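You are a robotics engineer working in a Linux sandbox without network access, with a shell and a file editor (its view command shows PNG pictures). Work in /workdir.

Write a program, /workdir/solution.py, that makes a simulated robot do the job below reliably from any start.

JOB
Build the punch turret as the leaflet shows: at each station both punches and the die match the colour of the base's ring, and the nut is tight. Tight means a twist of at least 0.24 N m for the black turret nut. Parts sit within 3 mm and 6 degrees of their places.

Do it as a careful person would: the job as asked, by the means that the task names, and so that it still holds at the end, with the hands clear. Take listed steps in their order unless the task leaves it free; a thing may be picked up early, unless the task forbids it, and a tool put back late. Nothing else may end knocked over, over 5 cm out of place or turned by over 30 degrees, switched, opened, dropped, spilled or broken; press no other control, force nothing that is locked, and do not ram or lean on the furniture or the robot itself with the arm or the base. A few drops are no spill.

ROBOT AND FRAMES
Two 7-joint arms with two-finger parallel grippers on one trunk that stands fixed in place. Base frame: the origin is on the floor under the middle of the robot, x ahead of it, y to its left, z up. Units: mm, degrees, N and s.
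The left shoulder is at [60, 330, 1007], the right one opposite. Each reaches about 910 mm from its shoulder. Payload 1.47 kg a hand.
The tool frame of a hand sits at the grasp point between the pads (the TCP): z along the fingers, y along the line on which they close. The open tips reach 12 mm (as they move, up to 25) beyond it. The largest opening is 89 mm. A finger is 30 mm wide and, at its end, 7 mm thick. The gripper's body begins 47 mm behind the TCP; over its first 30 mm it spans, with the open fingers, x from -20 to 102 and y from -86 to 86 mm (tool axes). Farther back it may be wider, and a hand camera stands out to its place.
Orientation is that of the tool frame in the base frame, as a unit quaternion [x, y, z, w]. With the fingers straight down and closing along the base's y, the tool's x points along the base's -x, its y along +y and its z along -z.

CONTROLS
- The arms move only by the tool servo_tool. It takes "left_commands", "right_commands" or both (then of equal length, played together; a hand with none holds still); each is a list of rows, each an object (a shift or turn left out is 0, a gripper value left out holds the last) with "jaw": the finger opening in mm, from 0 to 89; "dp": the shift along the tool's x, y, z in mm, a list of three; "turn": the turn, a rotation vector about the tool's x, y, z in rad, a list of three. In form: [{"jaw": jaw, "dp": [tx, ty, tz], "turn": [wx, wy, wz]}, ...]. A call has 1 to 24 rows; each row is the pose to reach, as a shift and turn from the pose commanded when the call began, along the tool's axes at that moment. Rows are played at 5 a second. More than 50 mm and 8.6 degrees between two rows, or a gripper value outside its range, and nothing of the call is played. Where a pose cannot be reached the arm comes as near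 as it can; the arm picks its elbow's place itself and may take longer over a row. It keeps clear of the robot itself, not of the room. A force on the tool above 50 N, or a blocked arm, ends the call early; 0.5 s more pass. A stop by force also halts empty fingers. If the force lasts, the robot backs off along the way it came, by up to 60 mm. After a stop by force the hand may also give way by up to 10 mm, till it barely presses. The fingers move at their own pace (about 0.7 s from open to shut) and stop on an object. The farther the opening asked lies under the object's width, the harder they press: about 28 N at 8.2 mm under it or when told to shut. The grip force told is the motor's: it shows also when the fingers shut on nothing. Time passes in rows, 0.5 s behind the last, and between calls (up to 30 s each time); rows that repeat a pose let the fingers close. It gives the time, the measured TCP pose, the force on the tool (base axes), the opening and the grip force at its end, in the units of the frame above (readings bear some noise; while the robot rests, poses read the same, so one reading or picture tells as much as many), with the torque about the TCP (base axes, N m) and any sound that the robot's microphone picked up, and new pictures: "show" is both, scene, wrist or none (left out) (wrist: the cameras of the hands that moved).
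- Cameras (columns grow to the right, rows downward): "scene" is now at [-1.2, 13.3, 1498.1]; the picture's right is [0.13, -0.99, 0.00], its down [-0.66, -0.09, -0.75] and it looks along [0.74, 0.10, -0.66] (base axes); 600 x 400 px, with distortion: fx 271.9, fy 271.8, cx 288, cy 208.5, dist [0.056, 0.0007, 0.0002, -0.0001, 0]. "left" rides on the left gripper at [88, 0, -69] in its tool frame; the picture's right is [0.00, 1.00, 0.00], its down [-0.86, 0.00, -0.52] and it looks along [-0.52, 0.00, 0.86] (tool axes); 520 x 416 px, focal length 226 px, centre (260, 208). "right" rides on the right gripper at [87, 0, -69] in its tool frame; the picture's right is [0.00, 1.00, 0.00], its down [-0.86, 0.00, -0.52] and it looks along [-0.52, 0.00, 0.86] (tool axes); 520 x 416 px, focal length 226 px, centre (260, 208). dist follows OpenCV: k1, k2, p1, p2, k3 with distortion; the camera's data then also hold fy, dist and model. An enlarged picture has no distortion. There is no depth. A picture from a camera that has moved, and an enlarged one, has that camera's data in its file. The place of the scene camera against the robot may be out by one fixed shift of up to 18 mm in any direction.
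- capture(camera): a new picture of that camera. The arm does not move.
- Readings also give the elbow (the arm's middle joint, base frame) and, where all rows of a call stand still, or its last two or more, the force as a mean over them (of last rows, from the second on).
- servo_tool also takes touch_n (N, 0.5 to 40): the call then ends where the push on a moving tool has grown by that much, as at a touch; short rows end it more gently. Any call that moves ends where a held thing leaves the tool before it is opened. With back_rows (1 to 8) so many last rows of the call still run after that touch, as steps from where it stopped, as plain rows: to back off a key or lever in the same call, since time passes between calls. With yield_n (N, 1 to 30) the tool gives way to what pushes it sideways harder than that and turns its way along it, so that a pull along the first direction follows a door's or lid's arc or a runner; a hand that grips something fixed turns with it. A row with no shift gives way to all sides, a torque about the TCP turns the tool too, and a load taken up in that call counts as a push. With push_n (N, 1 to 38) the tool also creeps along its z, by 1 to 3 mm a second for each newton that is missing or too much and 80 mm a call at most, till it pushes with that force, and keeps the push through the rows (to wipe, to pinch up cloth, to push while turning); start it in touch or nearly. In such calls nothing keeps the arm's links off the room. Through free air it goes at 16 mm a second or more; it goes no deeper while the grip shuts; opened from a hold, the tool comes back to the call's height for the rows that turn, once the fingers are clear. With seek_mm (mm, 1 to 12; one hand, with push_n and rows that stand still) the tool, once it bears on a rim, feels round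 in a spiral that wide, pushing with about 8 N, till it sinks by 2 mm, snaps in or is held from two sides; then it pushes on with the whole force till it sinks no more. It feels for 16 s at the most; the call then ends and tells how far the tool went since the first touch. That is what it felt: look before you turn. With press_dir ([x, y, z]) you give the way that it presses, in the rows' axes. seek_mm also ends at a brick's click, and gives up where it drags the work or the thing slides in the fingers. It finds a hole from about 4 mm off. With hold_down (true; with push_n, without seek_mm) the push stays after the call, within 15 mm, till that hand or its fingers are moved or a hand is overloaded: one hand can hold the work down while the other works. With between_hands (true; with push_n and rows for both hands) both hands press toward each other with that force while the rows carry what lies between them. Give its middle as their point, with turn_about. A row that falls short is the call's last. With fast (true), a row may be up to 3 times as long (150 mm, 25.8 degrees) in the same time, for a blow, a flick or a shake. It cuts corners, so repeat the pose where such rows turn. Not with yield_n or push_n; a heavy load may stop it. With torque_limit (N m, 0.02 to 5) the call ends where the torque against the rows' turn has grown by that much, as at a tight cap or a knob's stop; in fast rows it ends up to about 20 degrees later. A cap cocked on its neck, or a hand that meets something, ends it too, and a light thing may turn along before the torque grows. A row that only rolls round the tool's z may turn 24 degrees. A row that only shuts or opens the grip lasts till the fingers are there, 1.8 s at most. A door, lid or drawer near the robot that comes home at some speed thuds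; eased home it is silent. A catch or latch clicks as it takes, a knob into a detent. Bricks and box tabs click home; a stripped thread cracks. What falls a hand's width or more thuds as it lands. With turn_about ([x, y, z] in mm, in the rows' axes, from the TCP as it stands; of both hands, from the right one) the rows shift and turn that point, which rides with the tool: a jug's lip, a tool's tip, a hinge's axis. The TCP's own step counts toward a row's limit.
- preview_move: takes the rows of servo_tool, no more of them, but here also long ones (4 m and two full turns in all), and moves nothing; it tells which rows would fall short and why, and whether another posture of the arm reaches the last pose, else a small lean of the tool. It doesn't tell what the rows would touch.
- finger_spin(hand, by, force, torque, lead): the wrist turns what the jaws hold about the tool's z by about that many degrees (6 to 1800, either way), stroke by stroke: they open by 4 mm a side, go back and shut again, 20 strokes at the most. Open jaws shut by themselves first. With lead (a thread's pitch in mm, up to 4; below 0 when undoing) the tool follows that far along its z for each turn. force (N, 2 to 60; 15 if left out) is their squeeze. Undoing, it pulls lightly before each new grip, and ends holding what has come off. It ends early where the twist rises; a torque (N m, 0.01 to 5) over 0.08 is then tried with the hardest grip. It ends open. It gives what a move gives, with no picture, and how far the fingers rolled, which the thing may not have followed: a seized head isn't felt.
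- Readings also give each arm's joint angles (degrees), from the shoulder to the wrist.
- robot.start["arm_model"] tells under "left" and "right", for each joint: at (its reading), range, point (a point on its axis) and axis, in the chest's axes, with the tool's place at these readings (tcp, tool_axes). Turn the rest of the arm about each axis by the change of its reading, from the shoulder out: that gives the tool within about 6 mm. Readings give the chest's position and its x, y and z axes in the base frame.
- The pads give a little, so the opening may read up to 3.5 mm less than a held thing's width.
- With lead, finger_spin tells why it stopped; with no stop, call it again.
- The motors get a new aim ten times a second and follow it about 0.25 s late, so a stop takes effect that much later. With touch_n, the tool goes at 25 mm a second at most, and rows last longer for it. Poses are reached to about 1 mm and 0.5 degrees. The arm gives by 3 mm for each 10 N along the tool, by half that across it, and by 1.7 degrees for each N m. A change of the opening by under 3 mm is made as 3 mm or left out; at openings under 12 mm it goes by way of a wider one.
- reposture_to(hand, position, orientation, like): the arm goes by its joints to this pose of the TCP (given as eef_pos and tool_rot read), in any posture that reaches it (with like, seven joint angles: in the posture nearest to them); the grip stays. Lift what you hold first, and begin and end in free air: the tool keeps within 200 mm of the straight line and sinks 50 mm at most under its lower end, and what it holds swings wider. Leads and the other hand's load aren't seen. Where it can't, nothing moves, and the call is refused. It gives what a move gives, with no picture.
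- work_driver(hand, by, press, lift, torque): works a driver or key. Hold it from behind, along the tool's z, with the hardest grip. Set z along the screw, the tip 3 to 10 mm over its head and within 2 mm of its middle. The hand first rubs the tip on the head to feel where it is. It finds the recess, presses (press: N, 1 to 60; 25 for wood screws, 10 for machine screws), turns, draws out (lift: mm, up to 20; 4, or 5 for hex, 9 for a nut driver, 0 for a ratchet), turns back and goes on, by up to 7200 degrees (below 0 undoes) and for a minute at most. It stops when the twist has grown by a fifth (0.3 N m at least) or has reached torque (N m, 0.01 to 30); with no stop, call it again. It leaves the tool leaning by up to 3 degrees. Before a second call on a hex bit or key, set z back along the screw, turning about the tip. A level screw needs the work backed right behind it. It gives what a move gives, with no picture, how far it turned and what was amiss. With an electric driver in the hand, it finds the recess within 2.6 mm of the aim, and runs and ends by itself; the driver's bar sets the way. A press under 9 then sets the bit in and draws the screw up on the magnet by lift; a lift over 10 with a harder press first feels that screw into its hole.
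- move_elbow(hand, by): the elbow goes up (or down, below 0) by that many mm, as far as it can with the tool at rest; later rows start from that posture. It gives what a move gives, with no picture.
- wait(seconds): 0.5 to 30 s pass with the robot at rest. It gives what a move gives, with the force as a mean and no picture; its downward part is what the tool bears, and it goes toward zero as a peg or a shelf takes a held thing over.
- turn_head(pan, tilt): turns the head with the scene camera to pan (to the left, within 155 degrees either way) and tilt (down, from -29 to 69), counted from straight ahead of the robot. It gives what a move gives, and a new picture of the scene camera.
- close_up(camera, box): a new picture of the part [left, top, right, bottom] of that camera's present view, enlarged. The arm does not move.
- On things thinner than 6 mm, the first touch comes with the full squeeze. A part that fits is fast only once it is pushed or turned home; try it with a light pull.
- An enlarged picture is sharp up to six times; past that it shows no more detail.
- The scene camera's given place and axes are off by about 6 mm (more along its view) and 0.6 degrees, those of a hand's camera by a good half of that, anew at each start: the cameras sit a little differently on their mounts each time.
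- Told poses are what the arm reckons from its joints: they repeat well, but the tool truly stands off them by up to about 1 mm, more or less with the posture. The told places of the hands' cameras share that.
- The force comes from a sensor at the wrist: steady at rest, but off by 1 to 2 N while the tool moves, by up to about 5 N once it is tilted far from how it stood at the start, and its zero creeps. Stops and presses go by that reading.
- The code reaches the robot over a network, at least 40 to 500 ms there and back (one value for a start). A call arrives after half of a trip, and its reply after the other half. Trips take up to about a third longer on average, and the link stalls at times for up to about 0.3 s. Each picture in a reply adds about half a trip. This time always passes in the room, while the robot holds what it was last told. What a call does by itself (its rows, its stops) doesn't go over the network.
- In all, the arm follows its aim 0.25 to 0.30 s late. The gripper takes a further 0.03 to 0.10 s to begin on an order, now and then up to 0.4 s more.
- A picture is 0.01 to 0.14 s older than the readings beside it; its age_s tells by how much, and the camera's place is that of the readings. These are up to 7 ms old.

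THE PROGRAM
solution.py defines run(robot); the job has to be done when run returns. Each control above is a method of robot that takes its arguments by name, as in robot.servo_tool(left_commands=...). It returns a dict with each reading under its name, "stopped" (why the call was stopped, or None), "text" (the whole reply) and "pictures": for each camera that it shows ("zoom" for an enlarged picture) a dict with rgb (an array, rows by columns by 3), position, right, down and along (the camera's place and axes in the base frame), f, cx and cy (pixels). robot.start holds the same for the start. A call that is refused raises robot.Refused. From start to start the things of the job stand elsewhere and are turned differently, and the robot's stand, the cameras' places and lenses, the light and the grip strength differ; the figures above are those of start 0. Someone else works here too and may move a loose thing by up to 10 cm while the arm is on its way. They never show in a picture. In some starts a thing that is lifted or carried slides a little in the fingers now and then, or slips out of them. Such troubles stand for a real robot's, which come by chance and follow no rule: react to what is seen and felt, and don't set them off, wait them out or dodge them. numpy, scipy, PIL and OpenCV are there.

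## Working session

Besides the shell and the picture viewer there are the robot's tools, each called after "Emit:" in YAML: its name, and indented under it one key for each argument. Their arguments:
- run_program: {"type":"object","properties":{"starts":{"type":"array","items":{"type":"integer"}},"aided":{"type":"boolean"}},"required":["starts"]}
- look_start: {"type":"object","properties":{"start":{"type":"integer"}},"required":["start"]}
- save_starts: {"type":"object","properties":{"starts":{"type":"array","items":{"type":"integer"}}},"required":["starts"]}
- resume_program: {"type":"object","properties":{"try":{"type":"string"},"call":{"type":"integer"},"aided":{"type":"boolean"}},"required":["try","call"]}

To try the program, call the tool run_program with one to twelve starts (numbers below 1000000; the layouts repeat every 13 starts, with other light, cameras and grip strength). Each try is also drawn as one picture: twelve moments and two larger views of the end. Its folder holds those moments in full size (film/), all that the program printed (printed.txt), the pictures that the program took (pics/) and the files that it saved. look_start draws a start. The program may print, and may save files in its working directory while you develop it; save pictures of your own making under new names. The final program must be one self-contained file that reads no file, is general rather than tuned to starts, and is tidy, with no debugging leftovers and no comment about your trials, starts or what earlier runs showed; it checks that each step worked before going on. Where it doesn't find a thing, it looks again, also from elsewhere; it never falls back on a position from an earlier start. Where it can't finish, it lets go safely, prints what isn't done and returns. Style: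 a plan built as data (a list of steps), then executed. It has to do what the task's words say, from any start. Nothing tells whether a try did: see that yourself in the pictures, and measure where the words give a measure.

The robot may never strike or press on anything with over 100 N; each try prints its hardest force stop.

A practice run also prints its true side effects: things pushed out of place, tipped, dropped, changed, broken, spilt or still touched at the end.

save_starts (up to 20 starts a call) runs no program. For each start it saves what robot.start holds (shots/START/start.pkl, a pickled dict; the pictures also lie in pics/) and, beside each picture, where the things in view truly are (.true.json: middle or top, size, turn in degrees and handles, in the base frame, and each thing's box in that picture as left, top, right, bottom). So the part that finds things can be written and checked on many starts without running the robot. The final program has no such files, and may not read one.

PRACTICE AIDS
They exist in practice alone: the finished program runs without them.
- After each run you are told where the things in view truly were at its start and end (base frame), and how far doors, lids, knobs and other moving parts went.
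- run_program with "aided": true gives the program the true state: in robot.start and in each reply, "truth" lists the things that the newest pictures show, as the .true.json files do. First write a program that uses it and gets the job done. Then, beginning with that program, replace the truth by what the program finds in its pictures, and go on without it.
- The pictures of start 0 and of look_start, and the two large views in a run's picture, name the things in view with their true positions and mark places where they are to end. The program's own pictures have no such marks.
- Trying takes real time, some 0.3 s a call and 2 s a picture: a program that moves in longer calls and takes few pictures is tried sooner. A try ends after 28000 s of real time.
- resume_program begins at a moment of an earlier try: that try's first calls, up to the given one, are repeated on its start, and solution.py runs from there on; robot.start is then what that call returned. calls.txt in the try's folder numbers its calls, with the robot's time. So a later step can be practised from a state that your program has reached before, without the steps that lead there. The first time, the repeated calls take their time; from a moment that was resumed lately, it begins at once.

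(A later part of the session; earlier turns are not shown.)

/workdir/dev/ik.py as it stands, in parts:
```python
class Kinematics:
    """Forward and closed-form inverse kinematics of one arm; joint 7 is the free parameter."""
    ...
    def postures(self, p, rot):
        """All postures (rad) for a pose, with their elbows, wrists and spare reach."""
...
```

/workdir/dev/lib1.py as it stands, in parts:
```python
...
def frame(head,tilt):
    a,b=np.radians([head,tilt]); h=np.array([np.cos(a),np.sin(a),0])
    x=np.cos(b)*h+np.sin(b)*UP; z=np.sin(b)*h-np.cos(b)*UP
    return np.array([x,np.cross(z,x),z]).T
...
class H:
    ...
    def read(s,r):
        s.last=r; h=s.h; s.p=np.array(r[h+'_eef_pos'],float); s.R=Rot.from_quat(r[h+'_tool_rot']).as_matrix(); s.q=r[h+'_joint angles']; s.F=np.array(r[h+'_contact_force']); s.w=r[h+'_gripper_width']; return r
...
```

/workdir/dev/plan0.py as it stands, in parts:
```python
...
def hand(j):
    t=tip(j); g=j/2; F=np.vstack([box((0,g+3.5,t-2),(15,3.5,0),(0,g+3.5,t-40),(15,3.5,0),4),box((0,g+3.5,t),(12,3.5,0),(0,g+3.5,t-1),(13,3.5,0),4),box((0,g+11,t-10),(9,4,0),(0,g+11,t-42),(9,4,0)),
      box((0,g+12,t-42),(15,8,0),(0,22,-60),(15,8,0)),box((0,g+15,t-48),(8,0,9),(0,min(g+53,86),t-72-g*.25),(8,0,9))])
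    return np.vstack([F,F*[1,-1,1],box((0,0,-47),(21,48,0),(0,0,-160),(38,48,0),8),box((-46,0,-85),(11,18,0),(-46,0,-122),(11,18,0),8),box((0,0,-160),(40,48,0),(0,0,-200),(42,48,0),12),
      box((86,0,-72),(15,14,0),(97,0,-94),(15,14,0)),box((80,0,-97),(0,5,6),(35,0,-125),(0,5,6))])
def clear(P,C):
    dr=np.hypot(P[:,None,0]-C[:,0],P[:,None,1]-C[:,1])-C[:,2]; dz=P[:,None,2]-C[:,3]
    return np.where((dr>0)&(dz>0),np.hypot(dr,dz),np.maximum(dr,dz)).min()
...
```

```bash
cd /workdir; head -26 runs/006_start0/printed.txt | cut -c1-200
```

```text
rep [-12. -28.  -1. 111.   4.  77. -12.] [-9.8, -27.7, -2.0, 111.1, 3.1, 77.0, -11.7] [ 449.5  400.5 1200.2] 3.4 None
rep [  13.  -15.   -0.  105. -143.  -47.  132.] [10.9, -15.5, 1.2, 105.3, -141.9, -46.7, 131.9] [ 449.4  -99.5 1199.6] 9.6 None
reach 14.3 [ 650.7  329.3 1123.9] [ -3.  30.   5.  50.  -3. 100.   1.] F [-0.3  0.2 -0.1] T [-0.03, -0.04, 0.01] w 88.8 0.1 None
reach 15.5 [ 659.6  329.8 1125.1] [ -3.  34.   5.  44.  -3. 102.   1.] F [-0.2  0.1  0. ] T [-0.02, -0.02, 0.0] w 88.8 0.0 None
reach 16.8 [ 665.4  329.7 1125.1] [ -2.  37.   5.  38.  -3. 105.   1.] F [-0.1 -0.1 -0.2] T [0.02, -0.01, 0.0] w 88.8 0.1 None
reach 18.0 [ 669.9  330.1 1125. ] [ -2.  40.   5.  33.  -3. 107.   1.] F [ 0.  -0.1 -0.4] T [0.0, 0.0, 0.0] w 88.8 0.0 None
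reach 19.4 [ 673.7  330.1 1123.9] [ -1.  46.   5.  22.  -4. 112.   1.] F [-0.2  0.2  0. ] T [-0.03, -0.03, 0.0] w 88.8 0.0 None
short [ 500.  400. 1200.] [ 502.1  400.1 1200.1] [-11.1, -18.2, 0.1, 103.6, 4.1, 75.1, -11.8] , tilt: [7.5, 41.6]
err [ 1.  -0.6  1.1] [-0.25 -0.12  0.13]
   err [ 0.7 -0.8  1.2]
err [ 0.7 -1.   0.2] [-0.2   0.01  0.21]
   err [0.7 0.1 0.1]
err [-0.7 -0.  -1.1] [ 0.37  0.03 -0.29]
   err [-0.7 -0.1 -1.1]
err [ 0.5  0.1 -0.2] [ 0.26  0.04 -0.38]
   err [ 0.5  0.2 -0.2]
STOP stopped in row 3 (right hand): the force on the tool changed by as much as was asked; the commanded pose now lies on the row's line, as far along as the tool got
at 38.4 [596.4 105.5 952.4] [ 39.  28. -10. 113. -40. -24.  33.] F [-0.9 -0.1 -0.4] T [0.02, -0.1, -0.04] w 50.0 0.1 stopped in row 3 (right hand): the force on the tool changed by as much as was aske
grip 40.8 [596.8 105.  953.5] [ 39.  27. -10. 113. -40. -23.  34.] F [-2.1 -3.   2.6] T [0.07, 0.22, 0.18] w 35.9 27.6 None
short [579.0016972  108.0016972  950.64959632] [588.4 103.5 953.4] [44.4, 26.3, -14.2, 116.3, -34.4, -25.1, 30.6] , tilt: [7.5, 41.6]
drag 42.5 [588.4 103.5 953.4] [ 44.  26. -14. 116. -34. -25.  31.] F [13.7 -0.4  2.1] T [0.11, -0.2, -0.05] w 35.9 27.8 None
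short [559.0016972  108.0016972  950.64959632] [561.2 106.6 953.2] [49.4, 23.4, -16.9, 121.4, -30.3, -25.7, 27.6] , tilt: [7.5, 41.6]
drag 44.7 [561.2 106.6 953.2] [ 49.  23. -17. 121. -30. -26.  28.] F [15.6 -1.6  4.1] T [-0.01, -0.48, -0.19] w 35.9 27.8 None
short [539.0016972  108.0016972  950.64959632] [539.5 108.1 953. ] [54.8, 21.3, -19.8, 125.7, -25.2, -27.1, 24.1] , tilt: [7.5, 41.6]
drag 46.6 [539.5 108.1 953. ] [ 55.  21. -20. 126. -25. -27.  24.] F [17.9 -0.9  6.2] T [0.0, -0.33, -0.1] w 35.9 27.9 None
short [519.0016972  108.0016972  950.64959632] [518.6 108.5 952.8] [59.8, 19.1, -22.3, 129.7, -20.0, -27.7, 20.7] , tilt: [7.5, 41.6]
```

```bash
cd /workdir; cat > dev/plan1.py <<'E'
from plan0 import *
import sys
def padspan(t,f):
    a=np.radians(t); h=np.linspace(-30,30,241); x=f*np.cos(a)+h*np.sin(a); z=f*np.sin(a)-h*np.cos(a); ok=(abs(x)<=14.5)&(abs(z)<=19.5)
    return (h[ok].min(),h[ok].max()) if ok.any() else (0,0), -(16*np.cos(a)+11*abs(np.sin(a))+4)
def reach(k,p,R):
    Q,E,W,S=k.postures(p,R)
    ok=(E[:,2]>1130)&(np.minimum(Q-k.low,k.high-Q).min(1)>.15)&(Q[:,5]>.15)
    return S[ok].max() if ok.any() else -1
K={h:Kinematics(pickle.load(open('shots/0/start.pkl','rb')),h) for h in('left','right')}
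mv=float(sys.argv[1])
for s in range(13):
    T=json.load(open(f'shots/{s}/pics/000_scene.true.json'))['things']
    b=T[0]; B=np.array(b['centre'][:2]); v=B-[480,110]; D=np.linalg.norm(v); B=B-v/D*min(D,mv); line=f'{s:2d} {np.linalg.norm(B-[60,330]):.0f} '
    sts=[B+47*np.array([np.cos(a),np.sin(a)]) for a in np.radians(b['yaw']+90+np.array([45,135,225,315]))]
    for name,lows,top,need,lift,jaw in(('low',(935,945),969,16,35,26),('die',(991,),1001,6,25,36),('up',(1082,),1091,6,95,32)):
        line+=' | '+name
        for i,S in enumerate(sts):
            if i==2: continue
            C=[[*B,12.8,1090],[*B,5,1106],[*B,18,968 if name=='low' else 1017]]+([[*B,18,1109]] if name=='up' else [])+[[*o,12.5,1092] if name=='up' else [*o,14.5,1002] if name=='die' else [*o,9.5,988] for j,o in enumerate(sts) if j!=i and (name=='low')]; C=np.array(C); G=hand(jaw); res=[]
            for h in(('left',) if i==0 and name!='up' else ('right',)):
              for t in range(-30,61,10):
                for hd in range(-180,180,10):
                  R=frame(hd,t); p=np.array([*S,lows[0]+22])-R[:,2]*5; r=min(reach(K[h],p,R),reach(K[h],p+[0,0,lift],R))
                  if r<=0: continue
                  for f in(-8,-4,0,4,8):
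                   for lo in lows:
                    (a0,a1),lowest=padspan(t,f); zc=lo-lowest
                    if min(zc+a1,top)-(zc+a0)<need: continue
                    p=np.array([*S,zc])-R[:,2]*5-f*np.array([np.cos(np.radians(hd)),np.sin(np.radians(hd)),0])
                    c=clear(G@R.T+p,C); res.append((min(c,r/4,12)+.02*min(r,80)+.05*min(c,20),h[0],hd,t,c,r,f))
            m=max(res) if res else (0,'x',0,0,0,0,0); line+=f' {m[1]}{m[2]}/{m[3]}/{m[6]}:{m[4]:.0f},{m[5]:.0f}'
    print(line)
E
python3 dev/plan1.py 0 > dev/o0 & python3 dev/plan1.py 47 > dev/o1; wait; cat dev/o0 dev/o1
```

```text
 0 585  | low l70/-20/-8:12,66 r-30/60/8:12,50 r110/60/8:9,33 | die l-100/10/8:11,56 r-20/60/8:10,78 r100/60/8:6,63 | up r40/40/0:8,25 r-10/60/8:6,54 r90/60/8:3,41
 1 576  | low l60/-20/-8:11,56 r150/-30/-8:10,39 r110/60/8:13,66 | die l-120/0/8:10,51 r-30/60/8:9,56 r110/60/8:15,57 | up r30/40/0:9,46 r-20/60/8:5,36 r100/60/8:11,36
 2 569  | low l70/-20/-8:13,83 r-30/60/8:13,61 r110/60/8:8,48 | die l60/-20/-4:13,48 r-30/60/8:15,51 r110/60/8:9,39 | up r50/40/0:9,35 r-20/60/8:11,31 r100/60/8:5,20
 3 634  | low l80/-30/-8:13,55 r-20/60/8:14,101 r90/60/8:4,64 | die l-100/60/8:12,57 r-20/60/8:16,91 r90/60/8:0,55 | up r60/50/4:4,37 r-10/60/8:12,65 r0/40/0:1,5
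 4 602  | low l80/-20/-8:15,82 r-30/60/8:16,81 r90/60/8:4,95 | die l-100/60/8:13,91 r-20/60/8:16,108 r110/60/8:3,10 | up r60/40/0:8,24 r-10/60/8:12,81 r90/60/8:2,29
 5 649  | low l90/-20/-8:6,33 r-20/60/8:7,65 r90/60/8:6,63 | die l-100/60/8:3,24 r-20/60/8:6,56 r90/60/8:6,54 | up r40/50/4:3,32 r-10/60/8:3,33 r80/60/8:3,31
 6 569  | low l50/-20/-8:11,40 r-30/60/8:6,43 r100/40/8:13,83 | die l-130/0/8:10,51 r-30/60/8:5,34 r100/60/8:15,98 | up r20/40/0:9,31 r90/40/0:3,12 r90/60/8:11,72
 7 603  | low l70/-20/-8:14,53 r-30/60/8:14,51 r100/60/8:5,55 | die l-160/0/8:11,37 r-20/60/8:12,79 r100/60/8:4,46 | up r50/50/4:5,53 r-10/60/8:8,55 r80/60/8:2,55
 8 611  | low l80/-20/-8:12,64 r-20/60/8:12,93 r90/60/8:4,83 | die l-90/10/8:10,46 r-20/60/8:13,84 r100/60/8:3,38 | up r40/40/0:4,17 r-10/60/8:9,59 r80/60/8:2,49
 9 640  | low l-90/10/8:8,29 r-30/60/8:11,41 r100/60/8:8,35 | die l-100/60/8:4,37 r-20/60/8:8,69 r100/60/8:9,27 | up r40/50/4:5,42 r-10/60/8:4,44 r80/60/8:2,40
10 602  | low l70/-20/-8:13,53 r-30/60/8:13,55 r100/60/8:6,60 | die l-110/60/8:11,37 r-20/60/8:11,83 r100/60/8:5,51 | up r40/40/0:6,22 r-10/60/8:7,58 r90/60/8:2,30
11 583  | low l-120/10/8:9,49 r160/-20/-8:6,23 r100/60/8:15,108 | die l-130/0/8:9,36 r-30/60/8:3,40 r100/60/8:17,98 | up r20/40/0:8,35 r-10/60/8:2,53 r90/60/8:13,73
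12 650  | low l-100/60/8:10,38 r-20/60/8:13,68 r90/60/8:4,39 | die l-100/60/8:10,29 r-20/60/8:14,59 r80/60/8:-0,63 | up r50/50/4:2,20 r-10/60/8:10,36 r80/60/8:1,10
 0 541  | low l50/-20/-8:18,79 r-30/60/8:12,71 r-70/-30/-8:11,51 | die l60/-20/-4:12,73 r-30/60/8:13,61 r110/60/8:10,69 | up r40/40/0:8,55 r-20/60/8:10,40 r100/60/8:6,47
 1 530  | low l50/-20/-8:15,85 r150/-20/-8:11,47 r-70/-30/-8:14,80 | die l40/-20/-4:15,51 r-30/60/8:9,68 r110/60/8:15,98 | up r30/40/0:9,69 r-20/60/8:5,47 r100/60/8:11,73
 2 526  | low l50/-20/-8:19,96 r-30/60/8:13,80 r120/60/8:12,53 | die l50/-20/-4:17,75 r-30/60/8:15,70 r120/60/8:12,44 | up r50/40/0:9,65 r-20/60/8:11,48 r110/60/8:9,24
 3 589  | low l70/-20/-8:17,78 r-30/60/8:16,82 r90/60/8:4,106 | die l-100/60/8:12,102 r-20/60/8:16,109 r110/60/8:3,22 | up r60/40/0:9,30 r-10/60/8:12,82 r-10/40/0:3,11
 4 557  | low l60/-20/-8:18,94 r160/-30/-8:16,92 r-70/-20/-8:7,26 | die l-110/60/8:16,96 r-30/60/8:18,85 r110/60/8:3,53 | up r60/40/0:8,52 r-10/60/8:12,95 r-170/-30/4:4,22
 5 604  | low l70/-20/-8:10,45 r-30/60/8:10,49 r100/60/8:9,70 | die l80/-10/-8:7,35 r-30/60/8:10,40 r100/60/8:10,61 | up r40/40/0:8,23 r-20/60/8:6,20 r90/60/8:6,39
 6 526  | low l40/-20/-8:15,69 r150/-20/-8:8,33 r-70/-30/-8:17,85 | die l20/-10/-8:11,56 r-30/60/8:5,54 r110/60/8:18,103 | up r20/40/0:9,58 r80/30/-4:6,24 r100/60/8:14,78
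 7 559  | low l60/-20/-8:16,80 r-30/60/8:14,71 r-70/-30/-8:9,35 | die l60/-20/-4:14,61 r-30/60/8:15,61 r110/60/8:8,51 | up r50/40/0:10,45 r-20/60/8:11,40 r100/60/8:4,31
 8 567  | low l60/-20/-8:18,76 r-30/60/8:15,75 r-80/-20/-8:7,31 | die l-110/60/8:13,75 r-20/60/8:13,103 r110/60/8:6,43 | up r50/40/0:8,43 r-20/60/8:13,43 r100/60/8:3,23
 9 595  | low l70/-20/-8:10,56 r-30/60/8:11,60 r110/60/8:11,40 | die l-170/0/8:11,37 r-30/60/8:11,50 r100/60/8:9,69 | up r40/40/0:9,32 r-20/60/8:8,30 r90/60/8:5,47
10 557  | low l60/-20/-8:16,81 r-30/60/8:13,74 r-70/-30/-8:10,40 | die l60/-20/-4:13,61 r-30/60/8:15,64 r110/60/8:9,56 | up r50/40/0:9,48 r-20/60/8:11,42 r100/60/8:5,35
11 538  | low l40/-20/-8:13,56 r150/-20/-8:7,31 r-80/-20/-8:18,87 | die l-130/10/8:11,63 r-40/60/8:6,14 r110/60/8:18,102 | up r20/40/0:8,59 r80/30/-4:8,19 r100/60/8:16,77
12 605  | low l80/-20/-8:13,70 r-20/60/8:13,92 r90/60/8:4,83 | die l-100/60/8:10,74 r-20/60/8:14,82 r100/60/8:2,39 | up r40/40/0:4,17 r-10/60/8:10,58 r90/60/8:2,19
```

```bash
cd /workdir; python3 - <<'E'
s=open('dev/plan1.py').read()
s=s.replace("mv=float(sys.argv[1])\nfor s in range(13):","for s in range(-40,41,10):").replace("    T=json.load(open(f'shots/{s}/pics/000_scene.true.json'))['things']\n","")
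s=s.replace("b=T[0]; B=np.array(b['centre'][:2]); v=B-[480,110]; D=np.linalg.norm(v); B=B-v/D*min(D,mv);","b={'yaw':s-90}; B=np.array([float(sys.argv[1]),float(sys.argv[2])]);").replace("range(-30,61,10)","range(30,61,10)").replace("range(-180,180,10)","range(-180,180,5)")
open('dev/plan2.py','w').write(s)
E
python3 dev/plan2.py 495 90 > dev/o0 & python3 dev/plan2.py 545 90 > dev/o1; wait; cat dev/o0 dev/o1
```

```text
-40 497  | low l-150/40/8:10,39 r-40/30/8:5,47 r95/60/8:16,228 | die l-155/30/4:9,32 r-45/60/8:4,19 r95/60/8:19,216 | up r15/30/-4:12,52 r85/30/-4:12,43 r95/60/8:18,145
-30 497  | low l-145/40/8:11,54 r-45/40/8:8,38 r105/60/8:16,184 | die l-150/30/4:10,44 r-40/60/8:6,43 r105/60/8:19,172 | up r20/30/-4:14,52 r90/30/-4:11,42 r105/60/8:18,105
-20 497  | low l-140/40/8:12,70 r-45/40/8:11,44 r115/60/8:16,137 | die l-145/30/4:12,57 r-40/60/8:10,48 r115/60/8:19,126 | up r25/30/-4:16,53 r95/30/-4:9,40 r110/60/8:16,80
-10 497  | low l-135/40/8:14,87 r-40/40/8:12,65 r125/60/8:16,89 | die l-135/30/4:12,81 r-35/60/8:12,74 r125/60/8:19,79 | up r35/30/-4:16,56 r-30/60/8:10,33 r110/60/8:13,74
 0 497  | low l-135/50/8:16,81 r-35/40/8:14,86 r125/60/8:14,82 | die l-130/50/8:17,82 r-35/60/8:15,81 r120/60/8:13,91 | up r45/30/-4:16,57 r-25/60/8:11,58 r115/60/8:11,49
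10 497  | low l-125/60/8:16,113 r-35/60/8:16,99 r130/40/8:12,57 | die l-125/60/8:19,101 r-35/60/8:19,88 r125/60/8:12,65 | up r55/30/-4:16,56 r-20/60/8:13,82 r-10/30/-4:8,40
20 497  | low l-115/60/8:16,157 r-25/60/8:16,146 r130/40/8:10,51 | die l-115/60/8:19,145 r-25/60/8:19,135 r130/60/8:10,39 | up r65/30/-4:16,52 r-20/60/8:16,89 r-5/30/-4:9,42
30 497  | low l-105/60/8:16,203 r-15/60/8:16,193 r135/40/8:8,31 | die l-105/60/8:19,190 r-15/60/8:19,181 r130/60/8:6,34 | up r65/30/-4:12,55 r-15/60/8:18,113 r0/30/-4:11,44
40 497  | low l-95/60/8:16,250 r-5/60/8:16,237 r130/30/8:5,41 | die l-95/60/8:19,236 r-5/60/8:19,224 r130/60/8:2,30 | up r75/30/-4:12,50 r-5/60/8:18,153 r5/30/-4:12,45
-40 541  | low l-130/30/8:5,54 r-40/30/8:5,22 r95/60/8:16,182 | die l-140/30/4:3,15 r-40/60/8:2,19 r95/60/8:19,171 | up r5/40/0:10,51 r90/40/0:8,37 r95/60/8:18,105
-30 541  | low l-135/40/8:8,32 r-40/40/8:7,30 r105/60/8:16,137 | die l-130/50/8:6,22 r-40/60/8:6,24 r105/60/8:19,126 | up r15/40/0:10,61 r75/30/-4:6,30 r100/60/8:16,81
-20 541  | low l-130/40/8:10,49 r-40/60/8:9,39 r115/60/8:16,90 | die l-125/60/8:8,38 r-35/60/8:8,50 r115/60/8:19,79 | up r25/40/0:10,68 r85/30/-4:6,24 r100/60/8:13,74
-10 541  | low l-130/40/8:12,53 r-40/60/8:12,46 r115/60/8:14,82 | die l-125/50/8:12,46 r-35/60/8:12,56 r110/60/8:13,91 | up r35/40/0:10,72 r-25/60/8:8,36 r105/60/8:11,50
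 0 541  | low l-120/40/8:12,86 r-30/40/8:12,79 r120/60/8:12,54 | die l-120/50/8:13,67 r-30/60/8:13,83 r115/60/8:12,64 | up r45/40/0:10,72 r-25/60/8:11,42 r105/60/8:8,43
10 541  | low l-120/60/8:15,82 r-35/60/8:16,81 r120/40/8:10,43 | die l-115/60/8:15,90 r-30/60/8:17,91 r120/60/8:10,38 | up r55/40/0:10,69 r-20/60/8:13,67 r-5/30/-4:6,22
20 541  | low l-115/60/8:16,108 r-25/60/8:16,128 r120/40/8:7,36 | die l-115/60/8:19,97 r-25/60/8:19,118 r120/60/8:6,32 | up r65/40/0:10,63 r-15/60/8:14,91 r5/30/-4:6,29
30 541  | low l-105/60/8:16,155 r-15/60/8:16,174 r120/30/8:5,27 | die l-105/60/8:19,143 r-15/60/8:19,163 r120/60/8:2,27 | up r75/40/0:10,53 r-15/60/8:18,98 r-10/40/0:8,34
40 541  | low l-95/60/8:16,202 r-5/60/8:16,216 r115/30/8:5,34 | die l-95/60/8:19,189 r-5/60/8:19,204 r110/60/8:0,63 | up r85/40/0:10,41 r-5/60/8:18,136 r-5/40/0:10,38
```

```bash
cd /workdir; python3 - <<'E'
s=open('dev/plan2.py').read()
s=s.replace("range(-40,41,10)","range(-10,11,5)").replace("range(30,61,10)","(int(sys.argv[3]),)").replace("&(Q[:,5]>.15)","").replace("(-8,-4,0,4,8)","(-4,0,4,8,11)").replace("(('up',(1082,)","(('up',(1082,)")
s=s.replace("(1082,),1091","(1082,1086),1095")
open('dev/plan3.py','w').write(s)
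E
for t in 50 60 65; do echo tilt $t; python3 dev/plan3.py 622 103 $t > dev/o0 & python3 dev/plan3.py 560 100 $t > dev/o1; wait; cat dev/o0; sed -n 3p dev/o1; done
```

```text
tilt 50
-10 606  | low l-110/50/11:9,36 r-25/50/11:11,49 r100/50/11:12,53 | die l-110/50/8:6,23 r-25/50/8:8,37 r100/50/8:10,42 | up r35/50/0:7,55 r-5/50/11:4,31 r80/50/11:6,35
-5 606  | low l-110/50/11:11,38 r-25/50/11:12,52 r100/50/11:11,50 | die l-110/50/8:8,26 r-25/50/8:10,41 r100/50/8:8,38 | up r40/50/0:7,55 r-5/50/11:6,35 r85/50/11:6,19
 0 606  | low l-105/50/11:11,58 r-20/50/11:12,72 r100/50/11:9,46 | die l-105/50/8:8,45 r-25/50/8:12,45 r100/50/8:6,34 | up r45/50/0:7,54 r-5/50/11:7,38 r85/50/11:4,16
 5 606  | low l-105/50/11:12,61 r-20/50/11:14,76 r100/50/11:8,42 | die l-105/50/8:10,48 r-25/50/8:13,48 r100/50/8:4,31 | up r50/50/0:7,52 r-5/50/11:9,41 r75/50/11:3,37
10 606  | low l-100/50/11:12,82 r-20/50/11:15,80 r100/50/11:7,39 | die l-105/50/8:12,51 r-20/50/8:13,68 r105/50/8:4,11 | up r55/50/0:7,49 r-5/50/11:11,45 r80/50/11:3,22
 0 550  | low l-115/50/11:14,84 r-25/50/11:14,89 r110/50/11:12,70 | die l-120/50/8:13,53 r-30/50/8:13,59 r110/50/8:10,58 | up r45/50/0:7,98 r-15/50/11:11,40 r95/50/11:7,38
tilt 60
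-10 606  | low l-110/60/11:9,33 r-25/60/11:11,58 r100/60/11:12,63 | die l-105/60/11:7,44 r-25/60/11:11,49 r100/60/11:13,54 | up r35/60/4:3,88 r-15/60/11:7,28 r90/60/11:9,33
-5 606  | low l-105/60/11:9,56 r-25/60/11:12,62 r100/60/11:11,59 | die l-105/60/11:9,46 r-25/60/11:13,53 r100/60/11:11,50 | up r40/60/4:3,88 r-15/60/11:9,32 r90/60/11:7,29
 0 606  | low l-105/60/11:11,59 r-20/60/11:12,85 r100/60/11:9,56 | die l-105/60/11:11,49 r-20/60/11:13,75 r100/60/11:9,47 | up r45/60/4:3,87 r-10/60/11:9,51 r90/60/11:6,26
 5 606  | low l-105/60/11:12,62 r-20/60/11:14,89 r100/60/11:8,52 | die l-105/60/11:13,51 r-20/60/11:15,79 r100/60/11:7,43 | up r50/60/4:3,85 r-10/60/11:11,55 r90/60/11:5,23
10 606  | low l-100/60/11:12,84 r-20/60/11:15,93 r100/60/11:7,49 | die l-100/60/11:13,74 r-20/60/11:16,83 r100/60/11:5,40 | up r55/60/4:3,82 r-10/60/11:13,58 r80/60/11:3,50
 0 550  | low l-115/60/11:14,80 r-30/60/11:15,78 r110/60/11:12,77 | die l-110/60/11:13,89 r-25/60/11:15,88 r110/60/11:13,67 | up r45/60/4:3,132 r-20/60/11:13,46 r100/60/11:9,46
tilt 65
-10 606  | low l-105/65/11:8,53 r-25/65/11:11,61 r100/65/11:13,66 | die l-105/65/11:7,45 r-25/65/11:11,54 r100/65/11:13,59 | up r35/65/11:1,102 r-15/65/11:7,40 r90/65/11:9,44
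-5 606  | low l-105/65/11:9,56 r-25/65/11:13,65 r100/65/11:11,62 | die l-105/65/11:9,47 r-25/65/11:13,58 r100/65/11:11,55 | up r40/65/11:1,102 r-15/65/11:9,43 r90/65/11:7,40
 0 606  | low l-105/65/11:11,58 r-20/65/11:13,89 r100/65/11:9,59 | die l-105/65/11:11,50 r-20/65/11:13,81 r100/65/11:9,52 | up r45/65/11:1,101 r-15/65/11:11,47 r90/65/11:6,37
 5 606  | low l-105/65/11:13,61 r-20/65/11:14,93 r105/65/11:9,35 | die l-105/65/11:13,52 r-20/65/11:15,85 r100/65/11:7,48 | up r50/65/11:1,99 r-15/65/11:13,50 r90/65/11:5,34
10 606  | low l-100/65/11:13,85 r-25/65/11:17,78 r105/65/11:8,31 | die l-100/65/11:13,76 r-20/65/11:17,89 r105/65/11:7,24 | up r55/65/11:1,96 r-10/65/11:13,70 r80/65/11:3,63
 0 550  | low l-115/65/11:14,79 r-30/65/11:15,80 r110/65/11:13,79 | die l-110/65/11:13,90 r-25/65/11:15,92 r110/65/11:13,71 | up r45/65/11:1,147 r-20/65/11:13,57 r100/65/11:9,56
```

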